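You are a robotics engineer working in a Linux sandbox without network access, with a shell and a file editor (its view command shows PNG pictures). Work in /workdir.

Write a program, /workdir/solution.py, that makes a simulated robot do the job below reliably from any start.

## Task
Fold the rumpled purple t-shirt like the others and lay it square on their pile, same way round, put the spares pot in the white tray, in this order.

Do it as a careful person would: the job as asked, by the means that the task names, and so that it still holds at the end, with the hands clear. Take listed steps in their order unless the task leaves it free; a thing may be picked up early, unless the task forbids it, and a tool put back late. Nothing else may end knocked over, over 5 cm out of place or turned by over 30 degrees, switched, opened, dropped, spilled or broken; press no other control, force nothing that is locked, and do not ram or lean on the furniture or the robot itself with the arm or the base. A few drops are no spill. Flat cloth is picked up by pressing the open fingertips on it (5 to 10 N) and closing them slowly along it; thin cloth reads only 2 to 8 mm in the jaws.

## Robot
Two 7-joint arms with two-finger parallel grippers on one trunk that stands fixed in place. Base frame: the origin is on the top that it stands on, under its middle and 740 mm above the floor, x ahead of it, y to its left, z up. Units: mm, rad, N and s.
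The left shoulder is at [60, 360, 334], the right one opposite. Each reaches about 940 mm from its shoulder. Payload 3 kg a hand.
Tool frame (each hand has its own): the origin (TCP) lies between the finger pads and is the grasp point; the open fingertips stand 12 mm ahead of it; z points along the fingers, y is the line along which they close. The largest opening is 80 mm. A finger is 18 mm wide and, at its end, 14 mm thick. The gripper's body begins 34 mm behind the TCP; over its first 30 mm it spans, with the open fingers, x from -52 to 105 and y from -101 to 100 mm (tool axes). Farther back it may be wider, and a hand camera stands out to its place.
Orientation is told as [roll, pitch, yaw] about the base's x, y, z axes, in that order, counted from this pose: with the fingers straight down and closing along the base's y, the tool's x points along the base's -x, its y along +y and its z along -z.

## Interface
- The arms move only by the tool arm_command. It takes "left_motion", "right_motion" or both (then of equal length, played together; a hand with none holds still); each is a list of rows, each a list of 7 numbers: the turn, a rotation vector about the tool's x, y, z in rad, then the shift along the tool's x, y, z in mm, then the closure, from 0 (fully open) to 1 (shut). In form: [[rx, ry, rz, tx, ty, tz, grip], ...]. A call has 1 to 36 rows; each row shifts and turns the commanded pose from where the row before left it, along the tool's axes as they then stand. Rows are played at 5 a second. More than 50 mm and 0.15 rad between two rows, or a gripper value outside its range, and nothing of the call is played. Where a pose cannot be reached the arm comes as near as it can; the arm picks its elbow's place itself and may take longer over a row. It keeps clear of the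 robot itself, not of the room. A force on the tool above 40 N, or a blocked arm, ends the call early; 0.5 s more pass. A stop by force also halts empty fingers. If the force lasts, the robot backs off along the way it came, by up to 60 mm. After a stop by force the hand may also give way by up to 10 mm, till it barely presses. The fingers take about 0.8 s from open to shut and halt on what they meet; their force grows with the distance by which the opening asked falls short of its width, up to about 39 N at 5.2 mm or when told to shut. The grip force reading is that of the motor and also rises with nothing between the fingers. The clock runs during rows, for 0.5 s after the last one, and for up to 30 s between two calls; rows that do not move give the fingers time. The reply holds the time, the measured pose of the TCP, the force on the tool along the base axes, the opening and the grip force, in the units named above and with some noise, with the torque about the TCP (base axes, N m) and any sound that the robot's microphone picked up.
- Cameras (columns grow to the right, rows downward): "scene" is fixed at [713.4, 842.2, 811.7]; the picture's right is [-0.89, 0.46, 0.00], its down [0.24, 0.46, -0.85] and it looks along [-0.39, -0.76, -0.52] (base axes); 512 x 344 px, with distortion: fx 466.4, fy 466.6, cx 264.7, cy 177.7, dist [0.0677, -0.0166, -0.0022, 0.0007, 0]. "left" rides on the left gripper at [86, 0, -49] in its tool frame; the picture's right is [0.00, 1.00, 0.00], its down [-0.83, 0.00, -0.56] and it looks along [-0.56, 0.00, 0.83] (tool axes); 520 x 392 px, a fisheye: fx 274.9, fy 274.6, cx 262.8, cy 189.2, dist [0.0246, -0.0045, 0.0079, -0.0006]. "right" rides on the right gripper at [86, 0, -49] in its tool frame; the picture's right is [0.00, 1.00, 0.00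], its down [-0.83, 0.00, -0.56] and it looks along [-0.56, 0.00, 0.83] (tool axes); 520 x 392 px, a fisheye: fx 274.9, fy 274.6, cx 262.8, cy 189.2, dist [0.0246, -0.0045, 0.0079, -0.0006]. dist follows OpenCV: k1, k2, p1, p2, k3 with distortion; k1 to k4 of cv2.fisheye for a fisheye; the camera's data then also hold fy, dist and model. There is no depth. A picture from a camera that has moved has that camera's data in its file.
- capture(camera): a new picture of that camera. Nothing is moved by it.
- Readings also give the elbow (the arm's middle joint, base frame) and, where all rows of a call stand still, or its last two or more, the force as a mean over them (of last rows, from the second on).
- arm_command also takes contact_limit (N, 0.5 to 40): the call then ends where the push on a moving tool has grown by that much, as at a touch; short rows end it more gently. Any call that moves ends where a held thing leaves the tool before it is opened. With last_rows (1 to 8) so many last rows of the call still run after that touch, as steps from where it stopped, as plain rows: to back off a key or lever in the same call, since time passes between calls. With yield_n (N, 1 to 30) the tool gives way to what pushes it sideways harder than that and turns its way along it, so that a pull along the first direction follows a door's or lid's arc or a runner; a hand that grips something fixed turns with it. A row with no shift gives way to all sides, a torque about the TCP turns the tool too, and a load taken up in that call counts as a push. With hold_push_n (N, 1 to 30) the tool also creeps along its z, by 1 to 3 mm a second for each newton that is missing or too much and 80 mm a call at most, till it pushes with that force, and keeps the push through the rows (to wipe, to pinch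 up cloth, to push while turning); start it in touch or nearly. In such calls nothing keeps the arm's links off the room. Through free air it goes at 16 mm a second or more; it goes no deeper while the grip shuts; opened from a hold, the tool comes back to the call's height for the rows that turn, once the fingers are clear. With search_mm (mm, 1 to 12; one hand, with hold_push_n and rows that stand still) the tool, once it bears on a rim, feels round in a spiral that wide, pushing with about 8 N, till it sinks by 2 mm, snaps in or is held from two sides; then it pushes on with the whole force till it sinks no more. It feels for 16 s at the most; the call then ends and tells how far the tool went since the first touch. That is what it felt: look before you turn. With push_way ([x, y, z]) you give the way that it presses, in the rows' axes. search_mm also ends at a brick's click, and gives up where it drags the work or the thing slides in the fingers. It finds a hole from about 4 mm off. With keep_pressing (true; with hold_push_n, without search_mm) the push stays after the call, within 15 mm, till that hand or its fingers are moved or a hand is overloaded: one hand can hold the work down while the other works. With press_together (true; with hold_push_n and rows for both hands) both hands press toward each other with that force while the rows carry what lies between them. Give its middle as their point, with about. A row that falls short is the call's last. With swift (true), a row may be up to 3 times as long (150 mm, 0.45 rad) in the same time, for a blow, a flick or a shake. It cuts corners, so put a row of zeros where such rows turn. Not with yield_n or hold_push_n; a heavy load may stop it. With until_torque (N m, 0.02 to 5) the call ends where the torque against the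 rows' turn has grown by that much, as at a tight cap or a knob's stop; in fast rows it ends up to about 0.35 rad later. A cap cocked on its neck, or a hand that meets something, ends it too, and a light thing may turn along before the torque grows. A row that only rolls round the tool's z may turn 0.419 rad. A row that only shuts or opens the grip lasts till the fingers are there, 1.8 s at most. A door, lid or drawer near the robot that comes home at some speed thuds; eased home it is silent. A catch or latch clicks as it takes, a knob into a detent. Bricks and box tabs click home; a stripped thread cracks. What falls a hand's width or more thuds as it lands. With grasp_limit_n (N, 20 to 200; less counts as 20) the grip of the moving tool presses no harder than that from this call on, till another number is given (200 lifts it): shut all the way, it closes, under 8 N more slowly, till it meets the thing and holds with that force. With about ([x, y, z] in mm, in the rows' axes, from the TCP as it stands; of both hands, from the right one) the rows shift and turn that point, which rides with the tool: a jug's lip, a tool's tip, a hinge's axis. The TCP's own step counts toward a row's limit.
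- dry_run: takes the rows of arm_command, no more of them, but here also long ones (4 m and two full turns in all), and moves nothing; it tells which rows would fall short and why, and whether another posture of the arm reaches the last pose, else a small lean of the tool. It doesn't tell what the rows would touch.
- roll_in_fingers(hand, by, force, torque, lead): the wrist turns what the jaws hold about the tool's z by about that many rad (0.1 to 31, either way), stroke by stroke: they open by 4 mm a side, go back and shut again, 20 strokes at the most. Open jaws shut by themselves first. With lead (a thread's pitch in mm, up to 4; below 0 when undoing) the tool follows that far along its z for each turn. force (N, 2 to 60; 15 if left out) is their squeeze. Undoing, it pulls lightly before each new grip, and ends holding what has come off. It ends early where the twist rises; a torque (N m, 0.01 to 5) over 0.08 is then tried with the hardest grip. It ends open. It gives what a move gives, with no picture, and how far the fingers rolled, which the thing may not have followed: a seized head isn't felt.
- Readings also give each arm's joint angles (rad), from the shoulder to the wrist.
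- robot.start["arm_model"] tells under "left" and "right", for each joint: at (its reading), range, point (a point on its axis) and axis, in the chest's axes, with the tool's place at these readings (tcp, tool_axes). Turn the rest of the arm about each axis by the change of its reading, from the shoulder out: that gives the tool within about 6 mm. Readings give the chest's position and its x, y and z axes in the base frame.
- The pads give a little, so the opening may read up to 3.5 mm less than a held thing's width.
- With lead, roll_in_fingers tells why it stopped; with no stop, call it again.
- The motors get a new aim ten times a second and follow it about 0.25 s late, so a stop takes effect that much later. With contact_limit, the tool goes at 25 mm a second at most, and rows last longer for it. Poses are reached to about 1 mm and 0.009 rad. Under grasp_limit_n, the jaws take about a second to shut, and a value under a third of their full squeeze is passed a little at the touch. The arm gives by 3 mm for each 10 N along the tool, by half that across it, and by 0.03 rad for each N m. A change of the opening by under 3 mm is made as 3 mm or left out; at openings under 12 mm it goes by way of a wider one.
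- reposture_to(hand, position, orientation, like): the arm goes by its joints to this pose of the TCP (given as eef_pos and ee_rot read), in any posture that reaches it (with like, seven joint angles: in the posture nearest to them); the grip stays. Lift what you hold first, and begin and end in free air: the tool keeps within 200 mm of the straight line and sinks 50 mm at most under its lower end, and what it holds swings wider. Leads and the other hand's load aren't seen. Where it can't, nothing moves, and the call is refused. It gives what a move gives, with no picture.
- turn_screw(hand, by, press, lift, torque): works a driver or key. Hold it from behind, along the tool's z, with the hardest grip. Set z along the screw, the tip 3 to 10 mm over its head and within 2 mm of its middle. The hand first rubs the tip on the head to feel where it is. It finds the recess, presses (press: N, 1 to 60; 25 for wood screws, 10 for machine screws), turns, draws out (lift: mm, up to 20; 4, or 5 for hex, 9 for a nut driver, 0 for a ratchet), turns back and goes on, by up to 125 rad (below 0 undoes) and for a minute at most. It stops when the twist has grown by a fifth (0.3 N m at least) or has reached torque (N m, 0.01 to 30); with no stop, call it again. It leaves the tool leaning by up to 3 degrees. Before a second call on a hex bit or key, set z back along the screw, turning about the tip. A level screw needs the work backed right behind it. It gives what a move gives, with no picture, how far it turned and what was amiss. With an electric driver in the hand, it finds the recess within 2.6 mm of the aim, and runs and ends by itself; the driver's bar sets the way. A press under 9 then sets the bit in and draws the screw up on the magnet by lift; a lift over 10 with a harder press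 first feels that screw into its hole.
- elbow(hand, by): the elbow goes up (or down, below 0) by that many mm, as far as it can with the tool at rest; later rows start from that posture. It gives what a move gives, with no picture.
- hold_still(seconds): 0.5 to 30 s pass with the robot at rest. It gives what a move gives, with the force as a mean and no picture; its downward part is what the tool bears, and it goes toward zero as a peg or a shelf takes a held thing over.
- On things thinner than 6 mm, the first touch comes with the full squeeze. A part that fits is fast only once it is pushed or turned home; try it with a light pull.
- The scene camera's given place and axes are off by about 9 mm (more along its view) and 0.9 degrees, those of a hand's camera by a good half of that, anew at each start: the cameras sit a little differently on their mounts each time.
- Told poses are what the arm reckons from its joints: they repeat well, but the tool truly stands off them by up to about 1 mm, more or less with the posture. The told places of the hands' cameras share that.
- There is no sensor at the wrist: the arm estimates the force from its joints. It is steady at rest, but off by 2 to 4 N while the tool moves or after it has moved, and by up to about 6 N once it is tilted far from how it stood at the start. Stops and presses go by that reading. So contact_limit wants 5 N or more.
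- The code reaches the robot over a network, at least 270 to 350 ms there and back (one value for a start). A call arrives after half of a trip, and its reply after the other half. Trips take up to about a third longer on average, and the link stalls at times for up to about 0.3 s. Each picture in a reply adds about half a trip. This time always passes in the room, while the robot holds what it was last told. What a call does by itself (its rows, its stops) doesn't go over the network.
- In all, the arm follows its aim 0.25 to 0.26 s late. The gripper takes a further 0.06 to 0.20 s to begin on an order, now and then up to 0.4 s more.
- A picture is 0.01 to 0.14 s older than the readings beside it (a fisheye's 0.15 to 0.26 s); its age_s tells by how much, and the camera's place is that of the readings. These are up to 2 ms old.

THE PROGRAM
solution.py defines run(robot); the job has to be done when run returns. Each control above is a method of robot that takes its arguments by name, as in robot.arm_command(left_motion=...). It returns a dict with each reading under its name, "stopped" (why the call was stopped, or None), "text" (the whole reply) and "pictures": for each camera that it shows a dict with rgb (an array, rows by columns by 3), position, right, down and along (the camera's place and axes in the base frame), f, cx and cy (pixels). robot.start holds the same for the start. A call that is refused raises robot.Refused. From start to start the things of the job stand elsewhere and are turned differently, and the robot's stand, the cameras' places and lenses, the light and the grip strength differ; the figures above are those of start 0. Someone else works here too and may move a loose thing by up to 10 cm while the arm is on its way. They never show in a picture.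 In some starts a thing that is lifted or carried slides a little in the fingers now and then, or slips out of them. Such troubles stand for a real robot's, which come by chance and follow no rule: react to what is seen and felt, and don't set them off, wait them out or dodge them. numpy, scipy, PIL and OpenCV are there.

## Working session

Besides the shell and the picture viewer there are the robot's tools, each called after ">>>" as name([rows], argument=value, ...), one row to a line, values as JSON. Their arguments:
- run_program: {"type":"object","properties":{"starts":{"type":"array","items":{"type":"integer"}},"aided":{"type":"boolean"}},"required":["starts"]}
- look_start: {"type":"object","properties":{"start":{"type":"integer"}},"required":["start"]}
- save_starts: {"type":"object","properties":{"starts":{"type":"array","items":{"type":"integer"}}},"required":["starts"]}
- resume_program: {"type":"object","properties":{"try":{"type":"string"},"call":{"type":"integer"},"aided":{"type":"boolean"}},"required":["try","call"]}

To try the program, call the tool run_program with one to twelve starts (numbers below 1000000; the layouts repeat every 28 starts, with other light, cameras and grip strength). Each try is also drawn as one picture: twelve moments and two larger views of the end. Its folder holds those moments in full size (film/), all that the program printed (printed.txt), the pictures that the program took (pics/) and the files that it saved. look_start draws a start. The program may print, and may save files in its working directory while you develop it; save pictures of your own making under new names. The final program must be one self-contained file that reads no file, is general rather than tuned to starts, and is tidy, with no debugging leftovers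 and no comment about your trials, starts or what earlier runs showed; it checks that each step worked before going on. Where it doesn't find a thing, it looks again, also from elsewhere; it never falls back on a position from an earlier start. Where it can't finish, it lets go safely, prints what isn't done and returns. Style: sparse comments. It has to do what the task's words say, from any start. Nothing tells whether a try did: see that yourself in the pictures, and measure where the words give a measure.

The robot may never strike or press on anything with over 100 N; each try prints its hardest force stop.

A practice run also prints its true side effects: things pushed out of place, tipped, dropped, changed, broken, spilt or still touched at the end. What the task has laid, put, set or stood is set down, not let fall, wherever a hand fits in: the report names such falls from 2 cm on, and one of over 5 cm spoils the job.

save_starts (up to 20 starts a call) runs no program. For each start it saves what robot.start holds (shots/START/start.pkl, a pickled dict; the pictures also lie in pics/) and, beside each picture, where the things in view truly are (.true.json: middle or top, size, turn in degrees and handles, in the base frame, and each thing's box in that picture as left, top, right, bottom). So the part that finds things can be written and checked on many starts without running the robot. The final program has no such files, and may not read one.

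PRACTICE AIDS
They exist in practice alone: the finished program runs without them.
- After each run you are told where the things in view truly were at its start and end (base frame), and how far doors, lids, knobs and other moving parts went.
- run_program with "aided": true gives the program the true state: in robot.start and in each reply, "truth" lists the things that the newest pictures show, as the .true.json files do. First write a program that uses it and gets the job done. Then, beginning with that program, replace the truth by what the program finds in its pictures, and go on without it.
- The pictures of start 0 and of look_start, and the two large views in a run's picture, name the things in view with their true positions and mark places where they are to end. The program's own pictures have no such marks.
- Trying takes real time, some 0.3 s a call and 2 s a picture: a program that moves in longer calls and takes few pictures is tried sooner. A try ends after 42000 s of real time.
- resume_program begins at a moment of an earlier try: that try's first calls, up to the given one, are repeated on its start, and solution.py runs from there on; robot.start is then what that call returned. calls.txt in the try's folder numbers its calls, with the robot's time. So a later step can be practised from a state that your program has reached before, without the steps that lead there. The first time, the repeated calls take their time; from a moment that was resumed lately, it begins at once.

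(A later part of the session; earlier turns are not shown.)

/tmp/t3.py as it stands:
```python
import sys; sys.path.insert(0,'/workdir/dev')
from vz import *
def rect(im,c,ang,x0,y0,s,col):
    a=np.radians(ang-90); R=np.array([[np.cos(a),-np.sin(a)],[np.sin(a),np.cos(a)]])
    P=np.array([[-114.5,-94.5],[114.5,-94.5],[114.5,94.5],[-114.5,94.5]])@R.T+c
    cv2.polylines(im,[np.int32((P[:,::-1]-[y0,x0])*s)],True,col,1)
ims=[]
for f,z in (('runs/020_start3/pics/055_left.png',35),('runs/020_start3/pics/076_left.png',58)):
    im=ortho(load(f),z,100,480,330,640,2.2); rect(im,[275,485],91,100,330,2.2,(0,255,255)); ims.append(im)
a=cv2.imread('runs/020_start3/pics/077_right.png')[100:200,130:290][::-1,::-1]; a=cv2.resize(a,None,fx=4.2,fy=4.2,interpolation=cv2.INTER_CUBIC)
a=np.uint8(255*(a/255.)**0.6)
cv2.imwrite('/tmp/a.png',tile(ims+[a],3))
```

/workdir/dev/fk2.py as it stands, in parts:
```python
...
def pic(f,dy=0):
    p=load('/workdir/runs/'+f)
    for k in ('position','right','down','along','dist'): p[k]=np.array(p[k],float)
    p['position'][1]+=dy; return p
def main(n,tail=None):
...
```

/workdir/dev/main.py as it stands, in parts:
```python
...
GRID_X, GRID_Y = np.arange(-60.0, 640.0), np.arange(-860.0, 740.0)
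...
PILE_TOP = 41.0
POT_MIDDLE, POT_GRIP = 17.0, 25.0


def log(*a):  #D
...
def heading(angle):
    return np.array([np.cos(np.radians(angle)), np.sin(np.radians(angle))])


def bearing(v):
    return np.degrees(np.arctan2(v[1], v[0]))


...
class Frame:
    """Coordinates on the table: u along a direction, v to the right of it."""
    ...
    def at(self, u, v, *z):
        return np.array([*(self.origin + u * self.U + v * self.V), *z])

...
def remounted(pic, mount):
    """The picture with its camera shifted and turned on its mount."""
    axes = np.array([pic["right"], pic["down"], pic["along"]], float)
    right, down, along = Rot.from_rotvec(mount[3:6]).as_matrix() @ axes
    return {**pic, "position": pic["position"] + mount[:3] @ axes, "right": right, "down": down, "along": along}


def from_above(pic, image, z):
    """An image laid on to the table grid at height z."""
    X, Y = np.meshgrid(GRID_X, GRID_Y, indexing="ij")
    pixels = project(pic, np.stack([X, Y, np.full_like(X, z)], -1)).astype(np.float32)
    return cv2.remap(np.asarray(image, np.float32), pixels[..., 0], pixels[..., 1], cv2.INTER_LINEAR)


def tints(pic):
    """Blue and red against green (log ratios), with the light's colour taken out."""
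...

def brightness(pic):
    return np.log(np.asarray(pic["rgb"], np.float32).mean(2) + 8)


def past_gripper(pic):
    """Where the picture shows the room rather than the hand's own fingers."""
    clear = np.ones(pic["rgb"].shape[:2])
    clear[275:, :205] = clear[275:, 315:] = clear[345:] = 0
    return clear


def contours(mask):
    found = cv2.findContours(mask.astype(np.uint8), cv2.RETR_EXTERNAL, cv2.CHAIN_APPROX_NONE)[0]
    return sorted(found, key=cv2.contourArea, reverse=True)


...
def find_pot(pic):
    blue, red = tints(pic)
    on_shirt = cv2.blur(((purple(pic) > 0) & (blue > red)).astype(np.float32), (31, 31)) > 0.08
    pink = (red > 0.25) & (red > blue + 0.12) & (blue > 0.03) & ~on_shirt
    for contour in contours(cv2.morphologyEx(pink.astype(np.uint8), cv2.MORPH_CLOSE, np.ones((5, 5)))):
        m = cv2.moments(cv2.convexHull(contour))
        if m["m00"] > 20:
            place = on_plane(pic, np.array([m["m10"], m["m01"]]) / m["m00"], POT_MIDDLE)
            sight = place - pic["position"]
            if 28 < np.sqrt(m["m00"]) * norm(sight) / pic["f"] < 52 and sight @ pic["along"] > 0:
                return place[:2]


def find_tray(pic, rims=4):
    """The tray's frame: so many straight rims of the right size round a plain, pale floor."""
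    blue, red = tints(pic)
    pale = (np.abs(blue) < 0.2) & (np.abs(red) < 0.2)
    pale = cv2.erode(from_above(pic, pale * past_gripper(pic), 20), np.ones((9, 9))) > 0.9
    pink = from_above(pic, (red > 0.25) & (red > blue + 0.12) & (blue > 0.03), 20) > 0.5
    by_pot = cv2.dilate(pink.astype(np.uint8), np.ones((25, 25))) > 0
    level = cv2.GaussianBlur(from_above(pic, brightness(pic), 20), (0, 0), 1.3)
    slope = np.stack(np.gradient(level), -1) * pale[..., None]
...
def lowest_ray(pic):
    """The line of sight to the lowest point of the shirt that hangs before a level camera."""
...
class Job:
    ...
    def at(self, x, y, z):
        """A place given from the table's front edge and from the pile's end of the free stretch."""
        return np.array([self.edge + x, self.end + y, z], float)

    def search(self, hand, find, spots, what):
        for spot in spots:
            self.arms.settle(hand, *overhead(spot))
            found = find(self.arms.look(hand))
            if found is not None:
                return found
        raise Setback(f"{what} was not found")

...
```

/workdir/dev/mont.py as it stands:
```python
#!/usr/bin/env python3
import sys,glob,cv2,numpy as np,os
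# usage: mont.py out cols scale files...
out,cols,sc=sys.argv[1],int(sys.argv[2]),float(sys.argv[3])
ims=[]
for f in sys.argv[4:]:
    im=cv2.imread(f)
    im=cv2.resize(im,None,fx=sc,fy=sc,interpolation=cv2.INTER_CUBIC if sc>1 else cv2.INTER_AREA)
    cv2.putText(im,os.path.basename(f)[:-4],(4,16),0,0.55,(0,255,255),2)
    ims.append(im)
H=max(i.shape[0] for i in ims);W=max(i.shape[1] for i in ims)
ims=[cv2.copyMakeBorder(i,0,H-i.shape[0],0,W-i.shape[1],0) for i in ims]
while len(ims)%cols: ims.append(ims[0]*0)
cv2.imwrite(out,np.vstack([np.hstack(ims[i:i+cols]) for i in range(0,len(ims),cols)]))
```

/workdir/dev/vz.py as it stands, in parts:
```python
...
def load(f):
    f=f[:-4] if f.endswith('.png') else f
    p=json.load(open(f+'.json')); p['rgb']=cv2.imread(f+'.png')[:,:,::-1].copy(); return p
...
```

```bash
cd /workdir; sed -n 330,900p dev/main.py
```

```text
def lowest_ray(pic):
    """The line of sight to the lowest point of the shirt that hangs before a level camera."""
    found = contours(purple(pic) > 0)
    if not found or cv2.contourArea(found[0]) < 1500:
        raise Setback("no shirt hangs from the hand")
    lines = rays(pic, found[0][:, 0].astype(float))
    return pic["position"], unit(lines[lines[:, 2] < lines[:, 2].min() + 0.006].mean(0))


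def crossing(lines):
    """The point nearest to some lines, and its greatest distance from them."""
    across = [np.eye(3) - np.outer(d, d) for _, d in lines]
    point = np.linalg.solve(sum(across), sum(A @ o for A, (o, _) in zip(across, lines)))
    return point, max(norm(A @ (point - o)) for A, (o, _) in zip(across, lines))


def calibrate(pics):
    """The camera's true seat on its mount: that under which its pictures agree about the landmarks."""
    def pixel(pic, place, z):
        return None if place is None else project(pic, [*place, z])

    def miss(pic, seen, point):
        d, w = rays(pic, seen), point - pic["position"]
        return (w - d * (d @ w)) / (1 + norm(w) / 400)

    def residuals(x, with_pot):
        r = [x[:3] / 4, x[3:6] / 0.007, [(x[10] - PILE_TOP) / 4]]
        for pic, (pot, heart, edge) in zip(pics, marks):
            pic = remounted(pic, x)
            if pot is not None and with_pot:
                r.append(miss(pic, pot, np.array([*x[6:8], POT_MIDDLE])))
            if heart is not None:
                r.append(miss(pic, heart, x[8:11]))
            if edge is not None:
                r.append((on_plane(pic, edge, 0)[:, 0] - x[11]) / np.sqrt(len(edge) / 2))
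        return np.concatenate(r)

    marks = []
    for pic in pics:
        edge = find_edge(pic)
        marks.append((pixel(pic, find_pot(pic), POT_MIDDLE), pixel(pic, find_heart(pic), PILE_TOP),
                      None if edge is None else project(pic, edge)))
    for with_pot in (True, False):
        x = np.array([0.0] * 6 + [*pics[0]["position"][:2]] * 2 + [PILE_TOP, pics[0]["position"][0]])
        for loss in ("linear", "soft_l1"):
            x = least_squares(residuals, x, loss=loss, f_scale=1.5, x_scale=[5] * 3 + [0.01] * 3 + [50] * 6,
                              args=(with_pot,)).x
        log("   calibrate", x[:3], np.degrees(x[3:6]), x[6:], float(np.abs(residuals(x, with_pot)).max()), ["".join("-+"[m is not None] for m in k) for k in marks])  #D
        if np.abs(residuals(x, with_pot)).max() < 5:
            return x[:6]
    return np.zeros(6)


# ---------------------------------------------------------------- moving

class Arms:
    def __init__(self, robot):
        self.robot, self.reply = robot, robot.start
        self.aim = {hand: self.measured(hand, 0.0) for hand in HANDS}
        self.mount = {hand: np.zeros(6) for hand in HANDS}

    def measured(self, hand, closure):
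        rotation = Rot.from_euler("xyz", self.reply[hand + "_ee_rot"]).as_matrix() @ FINGERS_DOWN
        return np.array(self.reply[hand + "_eef_pos"], float), rotation, closure

    def place(self, hand):
        return self.aim[hand][0]

    def width(self, hand):
        return self.reply[hand + "_width"]

    def holds(self, hand):
        return self.aim[hand][2] == SHUT and self.width(hand) > 1.2

    def look(self, hand):
        return remounted(self.robot.capture(camera=hand)["pictures"][hand], self.mount[hand])

    def path(self, ways, step):
        at = {hand: self.aim[hand] for hand in HANDS if any(hand in way for way in ways)}
        path = []
        for way in ways:
            legs, rows = {}, way.get("rows", 1)
            for hand, (p, R, g) in at.items():
                goal = (*way.get(hand, ()), None, None, None)
                q, Q, c = (old if new is None else new for old, new in zip((p, R, g), goal))
                twist = Rot.from_matrix(R.T @ Q).as_rotvec()
                legs[hand] = p, q - p, R, twist, c, g - c
                rows = max(rows, int(np.ceil(max(norm(q - p) / step, norm(twist) / 0.13))))
            for t in np.linspace(0, 1, rows + 1)[1:]:
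                at = {hand: (p + t * shift, R @ Rot.from_rotvec(t * twist).as_matrix(), c + (1 - t) * back)
                      for hand, (p, shift, R, twist, c, back) in legs.items()}
                path.append(at)
        return path

    def go(self, *ways, step=45.0, **options):
        """Moves through ways, each {hand: (place, rotation, closure), "rows": least number of rows}.

        Parts that are None or left out stay. Returns whether a contact_limit ended the move.
        """
        path = self.path(ways, step)
        for first in range(0, len(path), 36):
            part, motions = path[first:first + 36], {}
            held = [hand for hand in part[0] if self.holds(hand) and all(at[hand][2] == SHUT for at in part)]
            for hand in part[0]:
                poses = [self.aim[hand]] + [at[hand] for at in part]
                motions[hand + "_motion"] = [
                    [float(x) for x in (*Rot.from_matrix(R.T @ Q).as_rotvec(), *(R.T @ (q - p)), closure)]
                    for (p, R, _), (q, Q, closure) in zip(poses, poses[1:])]
            self.reply = self.robot.arm_command(**motions, **options)
            ended = self.reply["stopped"] or ("out of reach" in self.reply["text"] and "out of reach")
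            for hand, goal in part[-1].items():
                actual = self.measured(hand, goal[2])
                log(f"  {hand[0]} n={len(part)} t={self.reply['clock']}", actual[0], "off", actual[0] - goal[0], "w", self.width(hand), "F", self.reply[hand + "_force"], "q", np.round(self.reply[hand + "_joint angles"], 1))  #D
                drifted = abs(goal[0][2]) > 30 and norm(actual[0] - goal[0]) > 2.5
                self.aim[hand] = actual if ended or drifted else goal
            if ended:  #D
                log("   TEXT", ended, [l for l in self.reply["text"].split("\n") if "joints allow" not in l and not l.startswith(("left_", "right_", "chest", "clock"))])  #D
            if not all(self.holds(hand) for hand in held):
                raise Setback("what was held slipped from the fingers")
            if self.reply["stopped"] and "contact_limit" in options:
                return True
            if ended:
                raise Setback(f"a move ended early ({ended})")
        return False

    def settle(self, hand, p, Q, closure=None, swing=0.0):
        """Goes by the joints to a pose, with the wrist unwound and the elbow up or swung outward."""
        side = 1 if hand == "left" else -1
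        base = -side * np.arctan2(*(p - 210 * Q[:, 2] - SHOULDER[hand])[1::-1])
        roll = side * np.arctan2(-Q[0, 1], Q[1, 1])
        like = [base - swing, swing / 2, swing, 2.1, -swing / 2, 1.3, base + roll - 2 * np.pi * (roll > 1.8)]
        try:
            self.reply = self.robot.reposture_to(
                hand=hand, position=[float(x) for x in p], like=[float(x) for x in like],
                orientation=[float(x) for x in Rot.from_matrix(Q @ FINGERS_DOWN).as_euler("xyz")])
        except self.robot.Refused as refusal:
            raise Setback(f"a pose is out of reach ({refusal})") from None
        log(f"  {hand[0]} settle t={self.reply['clock']}", self.reply[hand + "_eef_pos"], "q", np.round(self.reply[hand + "_joint angles"], 1), self.reply["stopped"])  #D
        if self.reply["stopped"]:
            self.aim[hand] = self.measured(hand, self.aim[hand][2])
            raise Setback(f"a move ended early ({self.reply['stopped']})")
        self.aim[hand] = np.asarray(p, float), Q, self.aim[hand][2]
        if closure is not None and closure != self.aim[hand][2]:
            self.go({hand: (None, None, closure)})

    def pinch(self, spots, z=12.3):
        """Presses the open fingertips on the cloth and closes them."""
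        def level(height, rows):
            return {"rows": rows, **{hand: (np.array([*p[:2], height]),) for hand, p in spots.items()}}
        self.go(level(40, 1), level(21, 2), level(z, 3), {hand: (None, None, SHUT) for hand in spots})
        if not all(self.holds(hand) for hand in spots):
            self.go({hand: (None, None, AJAR) for hand in spots}, level(130, 1))
            raise Missed("the fingers caught no cloth")


# ---------------------------------------------------------------- the job

class Job:
    def __init__(self, robot):
        self.arms = Arms(robot)
        self.pile = self.heart = self.edge = self.side = self.end = self.axis = None

    def at(self, x, y, z):
        """A place given from the table's front edge and from the pile's end of the free stretch."""
        return np.array([self.edge + x, self.end + y, z], float)

    def search(self, hand, find, spots, what):
        for spot in spots:
            self.arms.settle(hand, *overhead(spot))
            found = find(self.arms.look(hand))
            if found is not None:
                return found
        raise Setback(f"{what} was not found")

    def shirt_outline(self, y, z):
        spots = [self.at(-111, y, 430), self.at(-90, y - 60, 470), self.at(-140, y + 40, 470)]
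        return self.search("left", lambda pic: find_shirt(pic, self.side, z), spots, "the shirt")

    def survey(self):
        """Calibrates the hands' cameras and measures the pile, the table's edge and the free stretch."""
        arms = self.arms
        arms.go({hand: ([max(arms.place(hand)[0], 400), arms.place(hand)[1], 350], None, AJAR) for hand in HANDS},
                {"left": overhead([370, 200, 470], 6), "right": overhead([370, -300, 480], 6)})
        pics = {hand: [arms.look(hand)] for hand in HANDS}
        heart = find_heart(pics["left"][0])
        if heart is None:
            heart = self.search("left", find_heart, [[350, y, 450] for y in (450, 250, 50)], "the pile")
        y = heart[1]
        for left, right in ((([400, y - 150, 300], tool(-165, 5)), ([400, y - 745, 300], tool(165, 5))),
                            (([440, y - 20, 300], tool(-80, 25, 10)), ([440, y - 785, 300], tool(80, 25, -5))),
                            (overhead([heart[0] + 50, y, 400]), overhead([360, y - 740, 420]))):
            arms.go({"left": left, "right": right})
            for hand in HANDS:
                pics[hand].append(arms.look(hand))
        for hand in HANDS:
            arms.mount[hand] = calibrate(pics[hand])
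            pics[hand] = [remounted(pic, arms.mount[hand]) for pic in pics[hand]]
        edges = [edge for edge in map(find_edge, pics["left"] + pics["right"]) if edge is not None]
        if not edges:
            edges = [self.search("left", find_edge, [[380, y - k, 400] for k in (100, 300)], "the table's edge")]
        self.edge = np.median(np.concatenate(edges)[:, 0])
        self.measure_pile(heart)
        self.side = self.pile.origin[1] - 97
        tray, pot = find_tray(pics["right"][-1]), find_pot(pics["right"][-1])
        things = [tray.at(u, v)[1] for u in (-62, 62) for v in (-47, 47)] if tray else []
        things += [pot[1] + 19] if pot is not None and pot[0] > 150 else []
        self.end = self.side - np.clip((self.side - 465 - max(things, default=self.side)) / 2, 0, 15)
        log("survey edge", self.edge, "pile", self.pile.origin, self.pile.U, "side", self.side, "end", self.end, "pot", pot, "mount", {h: m.tolist() for h, m in arms.mount.items()})  #D

    def measure_pile(self, near):
        def find(pic):
            heart, pile = find_heart(pic), find_pile(pic)
            log("   pile", heart, pile and (pile[0].origin.round(1), round(pile[1]), round(pile[2])))  #D
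            if heart is not None and self.pile and norm(heart - self.heart) < 6:
                return self.pile, self.heart
            return pile and (pile[0], heart)
        spots = [[near[0] + x, near[1] + y, z] for x, y, z in ((50, 0, 400), (80, -40, 470), (20, 40, 470))]
        self.pile, self.heart = self.search("left", find, spots, "the pile")

    def hang(self):
        """Lifts the shirt by a sleeve, so that the opposite corner of the hem hangs lowest."""
        arms = self.arms

        def cuff(pic):
            return find_cuff(find_shirt(pic, self.side))
        arms.settle("right", self.at(89, -705, 280), tool(90, 20, 30), 0.0)
        spots = [self.at(-101, -260, 430), self.at(-81, -420, 380), self.at(-141, -160, 430)]
        corner, inward = self.search("left", cuff, spots, "a sleeve")[0]
        Q = pointing(-UP, np.array([*inward, 0]) * (1 if inward[1] > 0 else -1))
        arms.go({"left": ([*(corner + 14 * inward), 170], Q)})
        near = cuff(arms.look("left"))
        log("cuff", corner, inward, near and near[0][0])  #D
        if near is None or norm(near[0][0] - corner) > 30:
            raise Missed("the sleeve is not where it was")
        spot = near[0][0] + 14 * near[0][1]
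        arms.go({"left": ([*spot, 90],)})
        arms.pinch({"left": spot})
        top = np.array([self.edge - 81, max(self.end - 340, -100), 660])
        arms.go({"left": ([*spot, 150],)}, {"left": (top, tool(-90, 0, -30))})

    def take_hem(self):
        arms, top, lines = self.arms, self.arms.place("left"), []
        for azimuth, lean, away, z in ((55, 60, 180, 190), (0, 70, 130, 204)):
            place = [*(top[:2] + away * heading(azimuth - 90)), z]
            arms.go({"right": (place, turn(UP, azimuth) @ tool(90, 0, lean), 0.0)})
            lines.append(lowest_ray(arms.look("right")))
        corner, doubt = crossing(lines)
        log("lowest", corner, doubt)  #D
        if doubt > 12 or norm((corner - top)[:2]) > 110:
            raise Missed("the shirt's lowest corner was not found")
        if not 440 < top[2] - corner[2] < 560:
            raise Setback("the shirt does not hang by its diagonal")
        grip = corner + 16 * UP
        arms.go({"right": (grip - [0, 70, 0], tool(90, 0, 90))}, {"right": (grip,), "rows": 3},
                {"right": (None, None, SHUT)})
        if not arms.holds("right"):
            arms.go({"right": (None, None, 0.0)}, {"right": (grip + [40, -150, 30], tool(90, 0, 70))})
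            raise Missed("the hem was missed")

    def lay_diagonal(self):
        """Lays the shirt down between the hands, which leaves the other sleeve on the far side."""
        arms = self.arms
        half = norm(arms.place("left") - arms.place("right")) / 2 - 4
        start = (arms.place("left") + arms.place("right")) / 2
        slant = half * np.array([0, *heading(15)])
        ways = []
        for t in np.linspace(0, 1, 5)[1:]:
            middle = start + t * (self.at(-41, -445, 330) + slant - start)
            line = half * np.array([0, *heading(90 - 75 * t)])
            ways.append({"left": (middle + line, tool(-90, 30 * t, -30 * (1 - t))),
                         "right": (middle - line, tool(90, 30 * t, 90 * (1 - t)))})
        arms.go(*ways)
        arms.go({hand: (arms.place(hand) - 60 * UP,) for hand in HANDS},
                {hand: within_reach(hand, arms.place(hand) - [150, 0, 190], yaw, 30)
                 for hand, yaw in zip(HANDS, (-90, 90))},
                {"left": within_reach("left", self.at(-241, -225, 130), -90, 30),
< truncated lines 277-289 >
...rner, inward = cuff[1]
        log("sleeve", corner, inward)  #D
        arms.go({"left": ([*(corner + 17 * inward), 100], tool(-90))})
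        arms.pinch({"left": corner + 17 * inward})

    def spread(self):
        """Hangs the shirt by one side, draws it over the edge on to the table and folds that side in."""
        arms = self.arms

        def both(xl, zl, xr, zr, pitch_l=30, pitch_r=20):
            return {"left": within_reach("left", self.at(xl, -83, zl), -90, pitch_l),
                    "right": within_reach("right", self.at(xr, -405, zr), 90, pitch_r)}
        arms.go({"left": ([*arms.place("left")[:2], 120],)},
                both(-21, 560, -21, 453), both(80, 530, 90, 423), both(89, 227, 104, 120))
        arms.go(both(-229, 227, -209, 120), both(-233, 135, -254, 32, 30, 15), step=35)
        arms.go(both(-181, 125, -233, 34, 25, 15), both(-122, 80, -217, 30, 25, 15),
                both(-80, 27, -209, 22, 15, 15), step=25)
        arms.go({hand: (None, None, 0.6) for hand in HANDS},
                {hand: (arms.place(hand) + [10, 0, 90],) for hand in HANDS},
                {"left": overhead(self.at(-111, -223, 430)), "right": (self.at(-21, -620, 250), tool(90, 10), AJAR)})

    def measure_shirt(self):
        """The frame of the spread shirt, from its neck, and the far corner of its hem."""
        outline = self.shirt_outline(-223, 4)
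        hem = farthest(outline, heading(-50))
        along = 85.0
        for _ in range(3):
            neck = Frame(farthest(outline, heading(along - 12)), heading(along)).at(-4, -52)
            along = bearing(neck - hem) - bearing((SHIRT_LENGTH, SHIRT_HALF_WIDTH))
        shirt = Frame(neck, heading(along))
        u, v = shirt.of(outline)
        log("shirt neck", neck, "hem", hem, "diag", norm(neck - hem), "axis", bearing(shirt.U), "near v", [round(v[np.abs(u - k) < 10].min()) for k in range(-390, 0, 60) if (np.abs(u - k) < 10).any()])  #D
        if abs(norm(neck - hem) - np.hypot(SHIRT_LENGTH, SHIRT_HALF_WIDTH)) > 35 or abs(v.min() + 92) > 35:
            raise Setback("the shirt did not spread out flat")
        return shirt, hem

    def fold_far_side(self):
        """Takes the sleeve that hangs over the table's edge and the hem's corner, and folds them in."""
        arms = self.arms
        shirt, hem = self.measure_shirt()
        flat, plane = shirt.at(*SLEEVE_TIP), self.edge + 8
        tip, way = np.array([plane, flat[1], self.edge + 3 - flat[0]]), unit([-0.7, -0.7, 0])
        corner = hem + 14 * shirt.U - 8 * shirt.V
        arms.go({"left": ([plane + 121, tip[1] + 85, 200], tool(40, 20), 0.0), "right": ([*corner, 90], tool(90))},
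                {"left": ([plane + 121, tip[1] + 60, 0], pointing([-0.5, -0.7, -0.4]))})
        for _ in range(3):
            arms.go({"left": (tip + [90, 10, 5], pointing([-0.35, -0.9, -0.25]))})
            pic = arms.look("left")
            edges = [on_plane(pic, c[:, 0].astype(float), plane, 0) for c in contours(purple(pic) > 0)[:1]]
            edges = [p for edge in edges for p in edge if norm(p - tip) < 90]
            if not edges:
                raise Setback("the sleeve does not hang over the table's edge")
            grip = min(edges, key=lambda p: p[2]) + 14 * UP
            log("tip", tip, grip)  #D
            arms.go({"left": (grip - 70 * way, pointing([-0.5, -0.85, -0.1]))},
                    {"left": (grip + 3 * way, pointing(way)), "rows": 4}, {"left": (None, None, SHUT)})
            if arms.holds("left"):
                break
            arms.go({"left": (None, None, 0.0)}, {"left": (grip - 70 * way, pointing([-0.5, -0.85, -0.1]))})
        else:
            raise Setback("the hanging sleeve was missed")
        for inset in (0, 5, 10):
            try:
                arms.pinch({"right": corner + inset * (shirt.U - shirt.V)})
                break
            except Missed:
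                continue
        else:
            raise Setback("the hem's corner was missed")

        def arc(angle, aside, higher=0):
            down, out = (-grip[2] - 12) * heading(angle)
            return np.array([self.edge + 3 + out, grip[1] + aside, higher - down])
        u = shirt.of(np.array([self.edge + 4 - grip[2], grip[1]]))[0] - 1
        last = [-0.31, -0.85, -0.42]

        def hem_at(p, z, pitch=0):
            return within_reach("right", np.array([*p, z]), 90, pitch)
        arms.go({"left": (arc(40, 0), pointing([-0.6, -0.8, 0], spin=25))},
                {"left": (arc(85, 0), pointing([-0.5, -0.85, -0.1], spin=65))},
                {"left": (arc(130, 3), pointing([-0.3, -0.9, -0.3], spin=110)), "right": hem_at(corner - 3 * shirt.V, 24)},
                {"left": (arc(170, 14, 10), pointing(last, spin=155)), "right": hem_at(corner - 15 * shirt.V, 34)},
                {"left": (shirt.at(u, 98, 122), pointing(last, spin=180)), "right": hem_at(shirt.at(-395, 102), 40)},
                {"left": (shirt.at(u, 42, 110), pointing(last, spin=198)), "right": hem_at(shirt.at(-395, 87), 37, -5)},
                {"left": (shirt.at(u, -14, 82), pointing(last, spin=215)), "right": hem_at(shirt.at(-395, 72), 28, -10)},
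                step=35)
        arms.go({"left": (None, None, 0.5), "right": (None, None, AJAR)},
                {"left": (arms.place("left") - 50 * unit(last),), "right": (arms.place("right") + [-8, 0, 70],)},
                {"left": (self.at(-31, -88, 220), pointing(last, spin=170), AJAR),
                 "right": (self.at(-51, -640, 220), tool(40, 10))})

    def fold_in_half(self):
        """Takes the hem with both hands and lays it on the shoulders."""
        arms = self.arms
        outline = self.shirt_outline(-223, 8)
        strip = Frame((0, 0), heading(90))
        for _ in range(3):
            u, v = strip.of(outline)
            bands = [(u > u.min() + 30) & (u < u.min() + 90), (u > u.max() - 120) & (u < u.max() - 60)]
            low, high = (strip.at(u[band].mean(), (v[band].min() + v[band].max()) / 2) for band in bands)
            strip = Frame(low, high - low)
        u, v = strip.of(outline)
        hem, top = u[np.abs(v) < 10].min(), u.max()
        log("strip", strip.origin, bearing(strip.U), "hem", hem, u.min(), "top", top, "sides", [(round(v[np.abs(u - k) < 10].min()), round(v[np.abs(u - k) < 10].max())) for k in np.arange(hem + 20, top - 20, 60)])  #D
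        if abs(top - hem - SHIRT_LENGTH) > 45 or not 140 < np.ptp(v) < 235:
            raise Setback("the shirt's sides are not folded in")
        self.axis = strip.U
        far, near = sorted(HANDS, key=lambda hand: norm(SHOULDER[hand][:2] - strip.at(top / 2, 0)))
        across = {near: v[bands[0]].min() + 22, far: v[bands[0]].max() - 22}
        posture = {near: leaning(-strip.V, 10), far: leaning(strip.V, 28)}

        def both(along, z, closure=None):
            return {hand: (strip.at(along, across[hand], z), posture[hand], closure) for hand in HANDS}
        arms.settle(far, strip.at(hem, across[far] + 130, 170), posture[far], swing=0.8 * (far == "right"))
        arms.go({near: (strip.at(hem, across[near], 130), posture[near])})
        arms.go(both(hem, 70, 0.55))
        try:
            arms.pinch({hand: strip.at(hem, across[hand]) for hand in HANDS}, 14.5)
            arms.go(both(hem + 25, 55), both(hem + 90, 110), both(hem + 190, 135), both(top - 115, 100), both(top - 56, 48))
            arms.go({hand: (None, None, 0.3) for hand in HANDS}, both(top - 42, 120))
        except Missed:
            arms.go({far: (arms.place(far) + [110, 0, 80],)}, {"right": (self.at(-21, -568, 220),)})
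            raise
        arms.go({far: (arms.place(far) + [110, 0, 80],)}, {"right": (self.at(-21, -480, 220),)})

    def lay_on_pile(self):
        """Lifts the packet by its folded edge and lays it down the other way up, collar first."""
        arms = self.arms
        arms.settle("right", self.at(50, -400, 170), leaning(Frame((0, 0), self.axis).V, 35), 0.3)
        self.measure_pile(self.heart)
        outline = self.shirt_outline(-160, 12)
        packet = Frame(outline.mean(0), self.axis)
        u, v = packet.of(outline)
        sides = v[u < u.min() + 50]
        middle, spread = (sides.min() + sides.max()) / 2, np.ptp(sides) / 2 - 20
        fold = max(u[np.abs(v - middle - k * spread) < 10].min() for k in (-1, 1))
        length = u.max() - fold
        log("packet", packet.origin, "fold", fold, u.min(), "length", length, "sides", [(round(v[np.abs(u - k) < 10].min()), round(v[np.abs(u - k) < 10].max())) for k in np.arange(fold + 20, u.max() - 10, 35)])  #D
        if not 190 < length < 265 or not 140 < np.ptp(v) < 235:
            raise Setback("the shirt did not fold in half")

        def pair(centre, z, along, lean_l, lean_r, pitch=0, closure=None):
            f = Frame(centre, along)
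            P = turn(np.cross(UP, [*f.U, 0]), pitch)
            return {"left": (f.at(0, -spread, z), P @ leaning(-f.V, lean_l), closure),
                    "right": (f.at(0, spread, z), P @ leaning(f.V, lean_r), closure)}
        grip = packet.at(fold + 9, middle)
        over = pair(grip, 90, packet.U, -7, 35, 0, 0.3)
        arms.go({"left": over["left"]})
        arms.go(over)
        try:
            arms.pinch({hand: over[hand][0] for hand in HANDS}, 14.5)
        except Missed:
            arms.go({"right": (self.at(50, -400, 170),)})
            raise
        pile, level = self.pile, PILE_TOP + length
        arms.go(pair(grip + 8 * packet.U, 50, packet.U, -7, 35),
                pair(grip + 45 * packet.U + [35, 0], 150, heading(75), -5, 35),
                pair(pile.at(135, 265), level + 6, heading(55), -3, 35, 10),
                pair(pile.at(122, 225), level + 41, heading(15), 0, 38, 20))

        def laying(share, height, lean, pitch, closure=None):
            return pair(pile.at((share - 0.5) * length, 0), PILE_TOP + height * length, pile.U, 0, lean, pitch, closure)
        arms.go(pair(pile.at(52, 85), level + 41, pile.U, 0, 40, 35), laying(0.38, 1.14, 40, 50), laying(0.043, 1.03, 38, 60))
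        arms.go(laying(0.043, 0.92, 38, 60), laying(0.215, 0.81, 38, 55), laying(0.536, 0.53, 40, 45),
                laying(0.773, 0.3, 40, 38), laying(0.9, 0.135, 40, 35))
        arms.go({hand: (None, None, 0.55) for hand in HANDS}, laying(1.06, 0.33, 45, 35),
                {"right": (pile.at(152, 285, 220),), "left": (pile.at(162, -35, 220), tool(-70, 35))})

    def check_pile(self):
        self.arms.settle("right", *overhead(self.at(-111, -640, 420)))
        spots = [self.pile.at(u, v, z) for u, v, z in ((65, 0, 410), (100, 40, 470))]
        pile, length, width = self.search("left", lambda pic: find_pile(pic, PILE_TOP + 18), spots, "the finished pile")
        log("final", pile.origin, pile.U, float(length), float(width), "from", self.pile.origin)  #D
        return norm(pile.origin - self.pile.origin) < 15 and pile.U @ self.pile.U > 0.98

    def fold_shirt(self):
        for step in (self.hang, self.take_hem, self.lay_diagonal, self.take_sleeve, self.spread,
                     self.fold_far_side, self.fold_in_half, self.lay_on_pile):
            for tries_left in (2, 1, 0):
                try:
                    log("STEP", step.__name__)  #D
                    step()
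                    break
                except Missed as miss:
                    log("MISSED", miss)  #D
                    if not tries_left:
                        raise

    def look_for(self, find, what, near=None):
        spots = [self.at(x, y, z) for x, y, z in ((-111, -640, 420), (-171, -520, 480), (-171, -780, 480), (-91, -760, 380))]
        return self.search("right", find, spots, what)

    def take_pot(self, pot):
        arms = self.arms
        for _ in range(4):
            grip = np.array([*pot, POT_GRIP])
            Q = best_approach(grip)
            arms.settle("right", grip - 110 * Q[:, 2] + 15 * UP, Q, 0.0)
            seen = find_pot(arms.look("right"))
            log("pot", pot, seen, bearing(-Q[:2, 2]))  #D
            if seen is None:
                raise Missed("the pot is not where it was")
            moved, pot = norm(seen - pot), seen
            if moved < 15:
                break
        grip = np.array([*pot, POT_GRIP])
        arms.go({"right": (grip - 55 * Q[:, 2],)})
        seen = find_pot(arms.look("right"))
        log("pot close", seen)  #D
        if seen is None or norm(seen - pot) > 12:
            raise Missed("the pot is not where it was")
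        grip = np.array([*seen, POT_GRIP])
        if arms.go({"right": (grip,), "rows": 4}, contact_limit=10):
            raise Missed("something is in the way of the pot")
        arms.go({"right": (None, None, SHUT)}, {"rows": 2}, grasp_limit_n=20)
        if not 28 < arms.width("right") < 42:
            raise Missed("the pot was missed")

    def carry_pot(self, goal):
        """Takes the pot low over the table, round the right arm's base, to a place."""
        start, Q0, _ = self.arms.aim["right"]
        base, Q1 = SHOULDER["right"], best_approach(goal)
        (r0, a0), (r1, a1) = ((norm((p - base)[:2]), bearing(p - base)) for p in (start, goal))
        twist, ways = Rot.from_matrix(Q0.T @ Q1).as_rotvec(), []
        for t in np.linspace(0, 1, 7):
            radius = max(r0 + t * (r1 - r0), min(235, r0 + 400 * t, r1 + 400 * (1 - t)))
            place = base[:2] + radius * heading(a0 + t * (a1 - a0))
            ways.append({"right": ([*place, goal[2]], Q0 @ Rot.from_rotvec(t * twist).as_matrix())})
        self.arms.go(*ways, step=25)

    def place_pot(self, tray):
        arms, carrying = self.arms, POT_GRIP + 34
        self.carry_pot(np.array([*tray.origin, carrying]))
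        log("tray again", find_tray(arms.look("right")))  #D
        p, Q, _ = arms.aim["right"]
        arms.go({"right": ([*p[:2], POT_GRIP + 2],), "rows": 6}, contact_limit=6)
        log("placed at", arms.reply["right_eef_pos"])  #D
        arms.go({"right": (None, None, 0.3)}, {"rows": 2})
        arms.go({"right": (arms.place("right") - 20 * Q[:, 2] + 25 * UP,), "rows": 3}, {"right": (p - 90 * Q[:, 2] + 60 * UP,)})

    def stow_pot(self):
        for _ in range(4):
            try:
                tray, pot = self.look_for(find_tray, "the tray"), self.look_for(find_pot, "the pot")
                u, v = tray.of(pot)
                log("STEP pot", pot, tray.origin, u, v)  #D
                if abs(u) < 46 and abs(v) < 32:
                    return
                self.take_pot(pot)
                self.place_pot(tray)
            except Setback as setback:
                log("SETBACK", setback)  #D
                p, Q, _ = self.arms.aim["right"]
                self.arms.go({"right": (None, None, 0.0)}, {"right": (p - 110 * Q[:, 2] + 30 * UP,)})


def run(robot):
    job = Job(robot)
    try:
        job.survey()
        job.fold_shirt()
        job.check_pile()
        job.stow_pot()
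    except Exception:  #D
        import traceback  #D
        log(traceback.format_exc()[-900:])  #D
```

```bash
cd /workdir; sed -n 600,622p dev/main.py; cat dev/tail_pot.py; cat dev/tail_dry.py; cat dev/last.sh; cat dev/vz.py; ls runs | tail -30; nproc; free -g
```

```text
                         "right": (middle - line, tool(90, 30 * t, 90 * (1 - t)))})
        arms.go(*ways)
        arms.go({hand: (arms.place(hand) - 60 * UP,) for hand in HANDS},
                {hand: within_reach(hand, arms.place(hand) - [150, 0, 190], yaw, 30)
                 for hand, yaw in zip(HANDS, (-90, 90))},
                {"left": within_reach("left", self.at(-241, -225, 130), -90, 30),
                 "right": within_reach("right", self.at(-251, -445, 80), 90, 25)}, step=40)
        arms.go({"left": (None, None, AJAR)}, {"left": (arms.place("left") + [60, 0, 100],)})

    def take_sleeve(self):
        arms = self.arms
        for spot in (self.at(-101, -255, 420), self.at(-60, -230, 330)):
            arms.go({"left": overhead(spot)})
            cuff = find_cuff(find_shirt(arms.look("left"), self.side))
            if cuff:
                break
        else:
            raise Setback("the second sleeve does not show")
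        corner, inward = cuff[1]
        log("sleeve", corner, inward)  #D
        arms.go({"left": ([*(corner + 17 * inward), 100], tool(-90))})
        arms.pinch({"left": corner + 17 * inward})



def run(robot):
    job = Job(robot)
    try:
        job.survey()
        job.stow_pot()
    except Exception:
        import traceback
        log(traceback.format_exc()[-900:])


def run(robot):
    job = Job(robot); arms = job.arms
    try:
        job.survey()
        first = True
        for pot in ([119.5, -232], [146, -230], [100, -215], [48, -167], [200, -400]):
            grip = np.array([*pot, 25.0])
            Q = best_approach(grip)
            arms.settle("right", grip - 110 * Q[:, 2] + 15 * UP, Q, 0.0)
            for lean in (32, 38, 44):
                out = ""
                for az in range(-30, 100, 10):
                    Q = turn(UP, az) @ tool(0, lean)
                    poses = [arms.aim["right"][:2], (grip - 110 * Q[:, 2] + 15 * UP, Q), (grip, Q)]
                    rows = [[float(x) for x in (*Rot.from_matrix(R.T @ Q).as_rotvec(), *(R.T @ (q - p)), 0)] for (p, R), (q, Q) in zip(poses, poses[1:])]
                    r = robot.dry_run(right_motion=rows)
                    log("DRY", pot, lean, az, {k: v for k, v in r.items() if k != "truth"} if first else r["text"])
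                    first = False
    except Exception:
        import traceback
        log(traceback.format_exc()[-900:])
#!/bin/bash
# last.sh [cols scale] : log and pictures of the newest run
d=/workdir/runs/$(ls /workdir/runs | tail -1); echo $d
sed -e 's/ stop=None//' -e 's/el=\[[^]]*\] //' -e 's/rot=\[[^]]*\] //' $d/log.txt | grep -v "capture" | cut -c1-${W:-230}
/workdir/dev/mont.py /tmp/a.png ${1:-3} ${2:-1.0} $(ls $d/pics/*.png | grep -v /000_)
import json,cv2,numpy as np,sys,os
exec(open('/workdir/dev/cam.py').read())
def load(f):
    f=f[:-4] if f.endswith('.png') else f
    p=json.load(open(f+'.json')); p['rgb']=cv2.imread(f+'.png')[:,:,::-1].copy(); return p
def ortho(pic,z=5,x0=0,x1=560,y0=-300,y1=600,s=1.0,grid=True):
    X,Y=np.meshgrid(np.arange(x0,x1,1/s),np.arange(y0,y1,1/s),indexing='ij')
    uv=project(pic,np.stack([X,Y,X*0+z],-1)).astype(np.float32)
    im=cv2.remap(pic['rgb'][:,:,::-1].copy(),uv[...,0],uv[...,1],cv2.INTER_CUBIC)
    if grid:
        ov=im.copy()
        for x in range(int(np.ceil(x0/50))*50,x1,50):
            cv2.line(ov,(0,int((x-x0)*s)),(im.shape[1],int((x-x0)*s)),(0,255,0),1)
        for y in range(int(np.ceil(y0/50))*50,y1,50):
            cv2.line(ov,(int((y-y0)*s),0),(int((y-y0)*s),im.shape[0]),(0,255,0),1)
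        im=cv2.addWeighted(im,0.8,ov,0.2,0)
        for x in range(int(np.ceil(x0/100))*100,x1,100): cv2.putText(im,str(x),(0,int((x-x0)*s)+4),0,0.4,(0,0,200),1)
        for y in range(int(np.ceil(y0/100))*100,y1,100): cv2.putText(im,str(y),(int((y-y0)*s)-12,im.shape[0]-4),0,0.4,(0,0,200),1)
    return im
def tile(ims,cols):
    H=max(i.shape[0] for i in ims);W=max(i.shape[1] for i in ims)
    ims=[cv2.copyMakeBorder(i,0,H-i.shape[0],0,W-i.shape[1],0) for i in ims]
    while len(ims)%cols: ims.append(ims[0]*0)
    return np.vstack([np.hstack(ims[i:i+cols]) for i in range(0,len(ims),cols)])
if __name__=='__main__':
    out,cols,z,x0,x1,y0,y1,s=sys.argv[1:9]
    ims=[]
    for f in sys.argv[9:]:
        im=ortho(load(f),float(z),int(x0),int(x1),int(y0),int(y1),float(s))
        cv2.putText(im,os.path.basename(f)[:-4],(30,16),0,0.55,(0,255,255),2); ims.append(im)
    cv2.imwrite(out,tile(ims,int(cols)))
016_start3
017_start3
018_start3
019_start3
020_start3
021_start0
021_start14
021_start16
021_start2
021_start20
021_start21
021_start22
021_start23
021_start25
021_start27
021_start4
021_start7
022_start0
022_start12
022_start13
022_start14
022_start16
022_start20
022_start22
022_start23
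022_start25
022_start27
022_start4
022_start7
023_start13
2
               total        used        free      shared  buff/cache   available
Mem:               3           0           3           0           0           3
Swap:              0           0           0
```

```bash
cd /workdir; cat dev/t3.py | head -40; python3 - <<'E'
import json,glob
for s in range(28):
    f=glob.glob(f'shots/{s}/pics/*scene.true.json')+glob.glob(f'shots/{s}/*scene.true.json')
    d=json.load(open(f[0]))
    if s==0: print(json.dumps(d)[:1800])
    L=d if isinstance(d,list) else d.get('things',d)
    out=[]
    for t in L:
        n=t['name']
        if 'pot' in n or 'tray' in n:
            out.append((n[:14],t.get('middle',t.get('top')),t.get('turn')))
    print(s,out)
E
```

```text
from fk2 import *
exec(open('/workdir/dev/main.py').read())
import re
def log(*a):
    global LAST; LAST=a
for s in (0,4,7,12,14,16,20,22,23,25,27):
    T={}
    for f in glob.glob(f'/workdir/shots/{s}/pics/*.true.json'):
        for t in json.load(open(f))['things']: T[t['name']]=t
    c=np.array(T['order tray']['top'][:2])
    m=np.array(eval(re.search(r"mount (.*)",open(f'/workdir/runs/022_start{s}/log.txt').read())[1])['right'])
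    out=[]; P=[pic(f[14:]) for f in sorted(glob.glob(f'/workdir/runs/022_start{s}/pics/*_right.png'))[5:]]
    k=[i for i,p in enumerate(P) if 145<p['position'][2]<156][-1]
    for p,r in [(P[0],4),(P[k],3),(P[k],2),(P[k-1],3),(P[k-2],3)]+[(p,4) for p in P[k+1:k+4]]:
        find_tray(remounted(p,m),r); out.append('%.2f%s'%(LAST[1],(LAST[2]-c).astype(int)) if LAST[2] is not None else '-')
    print(s,' '.join(out))
{"time_s": 0.0, "things": [{"name": "purple t-shirt", "centre": [244.0, 104.0, 22.0], "corners": [[354.0, 85.0, 15.0], [271.0, 195.0, 17.0], [133.0, 109.0, 11.0], [259.0, -24.0, 5.0]], "top_z": 65.0, "own_corners": [[299.0, 110.0, 3.0], [238.0, 100.0, 2.0], [232.0, 173.0, 1.0], [248.0, -19.0, 2.0]], "lies_open": 0.22, "neck": [189.0, 86.0, 2.0], "box": [248, 227, 332, 290]}, {"name": "spares pot", "centre": [40.0, -150.0, 17.0], "size": [37.0, 37.0, 33.0], "yaw": 95.0, "tilt": 0, "foot_top_z": [0.0, 33.0], "box": [302, 182, 315, 197]}, {"name": "order tray", "top": [315.0, -341.0, 4.0], "size": [124.0, 94.0], "yaw": -136.0}, {"name": "white tray", "centre": [315.0, -341.0, 11.0], "size": [130.0, 100.0, 22.0], "yaw": -136.0, "tilt": 0, "foot_top_z": [0.0, 22.0], "box": [179, 168, 223, 198]}]}
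0 [('spares pot', None, None), ('order tray', [315.0, -341.0, 4.0], None), ('white tray', None, None)]
1 [('spares pot', None, None), ('order tray', [295.0, -222.0, 4.0], None), ('white tray', None, None)]
2 [('spares pot', None, None), ('order tray', [277.0, -146.0, 4.0], None), ('white tray', None, None)]
3 [('spares pot', None, None), ('order tray', [256.0, -355.0, 4.0], None), ('white tray', None, None)]
4 [('spares pot', None, None), ('order tray', [132.0, -645.0, 4.0], None), ('white tray', None, None)]
5 [('spares pot', None, None), ('order tray', [343.0, -257.0, 4.0], None), ('white tray', None, None)]
6 [('spares pot', None, None), ('order tray', [340.0, -311.0, 4.0], None), ('white tray', None, None)]
7 [('spares pot', None, None), ('order tray', [338.0, -449.0, 4.0], None)]
8 [('spares pot', None, None), ('order tray', [312.0, -290.0, 4.0], None), ('white tray', None, None)]
9 [('spares pot', None, None), ('order tray', [231.0, -282.0, 4.0], None), ('white tray', None, None)]
10 [('spares pot', None, None), ('order tray', [342.0, -178.0, 4.0], None), ('white tray', None, None)]
11 [('spares pot', None, None), ('order tray', [281.0, -292.0, 4.0], None), ('white tray', None, None)]
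12 [('spares pot', None, None), ('order tray', [300.0, -258.0, 4.0], None), ('white tray', None, None)]
13 [('spares pot', None, None), ('order tray', [307.0, -194.0, 4.0], None), ('white tray', None, None)]
14 [('spares pot', None, None), ('order tray', [336.0, -552.0, 4.0], None), ('white tray', None, None)]
15 [('spares pot', None, None), ('order tray', [316.0, -244.0, 4.0], None), ('white tray', None, None)]
16 [('spares pot', None, None), ('order tray', [394.0, -273.0, 4.0], None), ('white tray', None, None)]
17 [('spares pot', None, None), ('order tray', [302.0, -216.0, 4.0], None), ('white tray', None, None)]
18 [('spares pot', None, None), ('order tray', [335.0, -316.0, 4.0], None), ('white tray', None, None)]
19 [('spares pot', None, None), ('order tray', [286.0, -548.0, 4.0], None), ('white tray', None, None)]
20 [('spares pot', None, None), ('order tray', [178.0, -149.0, 4.0], None)]
21 [('spares pot', None, None), ('order tray', [321.0, -135.0, 4.0], None), ('white tray', None, None)]
22 [('spares pot', None, None), ('order tray', [228.0, -585.0, 4.0], None), ('white tray', None, None)]
23 [('spares pot', None, None), ('order tray', [189.0, -124.0, 4.0], None), ('white tray', None, None)]
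24 [('spares pot', None, None), ('order tray', [289.0, -513.0, 4.0], None), ('white tray', None, None)]
25 [('spares pot', None, None), ('order tray', [289.0, -287.0, 4.0], None), ('white tray', None, None)]
26 [('spares pot', None, None), ('order tray', [268.0, -215.0, 4.0], None), ('white tray', None, None)]
27 [('spares pot', None, None), ('order tray', [205.0, -147.0, 4.0], None), ('white tray', None, None)]
```

```bash
cd /workdir/dev; python3 - <<'E'
s=open('main.py').read()
old=s[s.index('def find_tray('):s.index('def lowest_ray(')]
new='''def find_tray(pic, near=None):
    """The tray's frame: four straight rims of the right size round a plain, pale floor.

    Near a known frame, two rims will do.
    """
    blue, red = tints(pic)
    pale = (np.abs(blue) < 0.2) & (np.abs(red) < 0.2)
    pale = cv2.erode(from_above(pic, pale * past_gripper(pic), 20), np.ones((9, 9))) > 0.9
    by_pot = cv2.dilate(from_above(pic, pink(blue, red), 20), np.ones((25, 25))) > 0.5
    level = cv2.GaussianBlur(from_above(pic, brightness(pic), 20), (0, 0), 1.3)
    slope = np.stack(np.gradient(level), -1) * pale[..., None]
    X, Y = np.meshgrid(GRID_X[::2], GRID_Y[::2], indexing="ij")

    def halved(image):
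        return np.pad(cv2.resize(image.astype(np.float32), X.shape[::-1], interpolation=cv2.INTER_AREA), 45)

    def mean_at(image, offsets):
        corners = np.round(np.array(offsets) / 2).astype(int) + 45
        return sum(image[i:i + X.shape[0], j:j + X.shape[1]] for i, j in corners) / len(offsets)

    busy = halved((np.minimum(norm(slope, axis=2) / 0.02, 1) + ~pale) * ~by_pot)
    best, tray = TRAY_T, None
    for angle in [bearing(near.U)] if near else range(0, 180, 4):
        f, steps = Frame((0, 0), heading(angle)), np.linspace(-1, 1, 7)
        rim = halved(np.clip((np.abs(slope @ f.U) - np.abs(slope @ f.V)) / 0.015, -1, 1))
        rim = cv2.GaussianBlur(rim, (0, 0), 1)
        sides = [mean_at(rim, [f.at(u, 34 * t) for t in steps]) for u in (-62, 62)]
        sides += [-mean_at(rim, [f.at(48 * t, v) for t in steps]) for v in (-47, 47)]
        if near:
            sides = [np.maximum(*sides[:2]), np.maximum(*sides[2:])]
        floor = mean_at(busy, [f.at(u, v) for u in (-32, 0, 32) for v in (-18, 0, 18)])
        score = (np.mean(sides, 0) + np.min(sides, 0) - floor) / 2
        if near:
            score *= np.hypot(X - near.origin[0], Y - near.origin[1]) < 12
        if score.max() > best:
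            best, tray = score.max(), Frame((X.flat[score.argmax()], Y.flat[score.argmax()]), f.U)
    log("   tray", float(best), tray and tray.origin)  #D
    return tray


'''
s=s.replace(old,new)
s=s.replace('''def brightness(pic):''','''def pink(blue, red):
    return (red > 0.25) & (red > blue + 0.12) & (blue > 0.03)


def brightness(pic):''')
s=s.replace('''    pink = (red > 0.25) & (red > blue + 0.12) & (blue > 0.03) & ~on_shirt
    for contour in contours(cv2.morphologyEx(pink.astype(np.uint8), cv2.MORPH_CLOSE, np.ones((5, 5)))):''','''    patches = (pink(blue, red) & ~on_shirt).astype(np.uint8)
    for contour in contours(cv2.morphologyEx(patches, cv2.MORPH_CLOSE, np.ones((5, 5)))):''')
s=s.replace("POT_MIDDLE, POT_GRIP = 17.0, 25.0\n","POT_MIDDLE, POT_GRIP = 17.0, 25.0\nTRAY_T = 0.55\n")
open('main.py','w').write(s)
E
cat > t4.py <<'E'
from fk2 import *
exec(open('/workdir/dev/main.py').read())
import re
TRAY_T=0.0
def log(*a):
    global LAST; LAST=a
rng=np.random.default_rng(0)
for s in (0,4,7,12,14,16,20,22,23,25,27):
    T={}
    for f in glob.glob(f'/workdir/shots/{s}/pics/*.true.json'):
        for t in json.load(open(f))['things']: T[t['name']]=t
    c=np.array(T['order tray']['top'][:2]); yaw=T['order tray']['yaw']
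    m=np.array(eval(re.search(r"mount (.*)",open(f'/workdir/runs/022_start{s}/log.txt').read())[1])['right'])
    out=[]; P=[pic(f[14:]) for f in sorted(glob.glob(f'/workdir/runs/022_start{s}/pics/*_right.png'))[5:]]
    k=[i for i,p in enumerate(P) if 145<p['position'][2]<156][-1]
    p=remounted(P[k],m)
    find_tray(p,Frame(c,heading(yaw))); out.append('%.2f%s'%(LAST[1],(LAST[2]-c).astype(int)) if LAST[2] is not None else '-')
    for _ in range(10):
        find_tray(p,Frame(c+rng.uniform(30,100)*heading(rng.uniform(0,360)),heading(yaw))); out.append('%.2f'%LAST[1])
    print(s,' '.join(out))
E
python3 t4.py
```

```text
0 0.75[ 1 -1] 0.00 0.15 0.00 0.18 0.00 0.00 0.00 0.00 0.00 0.00
4 0.86[-4 -5] 0.14 0.00 0.00 0.00 0.00 0.00 0.11 0.00 0.06 0.00
7 0.49[10 -5] 0.00 0.00 0.00 0.00 0.05 0.00 0.00 0.00 0.00 0.00
12 0.73[-4  0] 0.00 0.00 0.00 0.09 0.00 0.00 0.00 0.00 0.00 0.05
14 0.70[-4 -4] 0.00 0.00 0.00 0.00 0.05 0.00 0.16 0.00 0.05 0.00
16 0.64[-4 -1] 0.00 0.00 0.00 0.00 0.03 0.00 0.00 0.35 0.00 0.00
20 0.54[-4  1] 0.00 0.11 0.00 0.00 0.01 0.17 0.15 0.00 0.00 0.10
22 0.74[-10  -3] 0.00 0.00 0.00 0.05 0.00 0.07 0.34 0.37 0.00 0.00
23 0.57[-7 -4] 0.03 0.02 0.08 0.00 0.00 0.02 0.00 0.00 0.00 0.00
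25 0.76[-7 -1] 0.00 0.00 0.00 0.00 0.00 0.01 0.00 0.07 0.04 0.07
27 0.60[-1  1] 0.00 0.00 0.00 0.00 0.00 0.12 0.01 0.12 0.00 0.00
```

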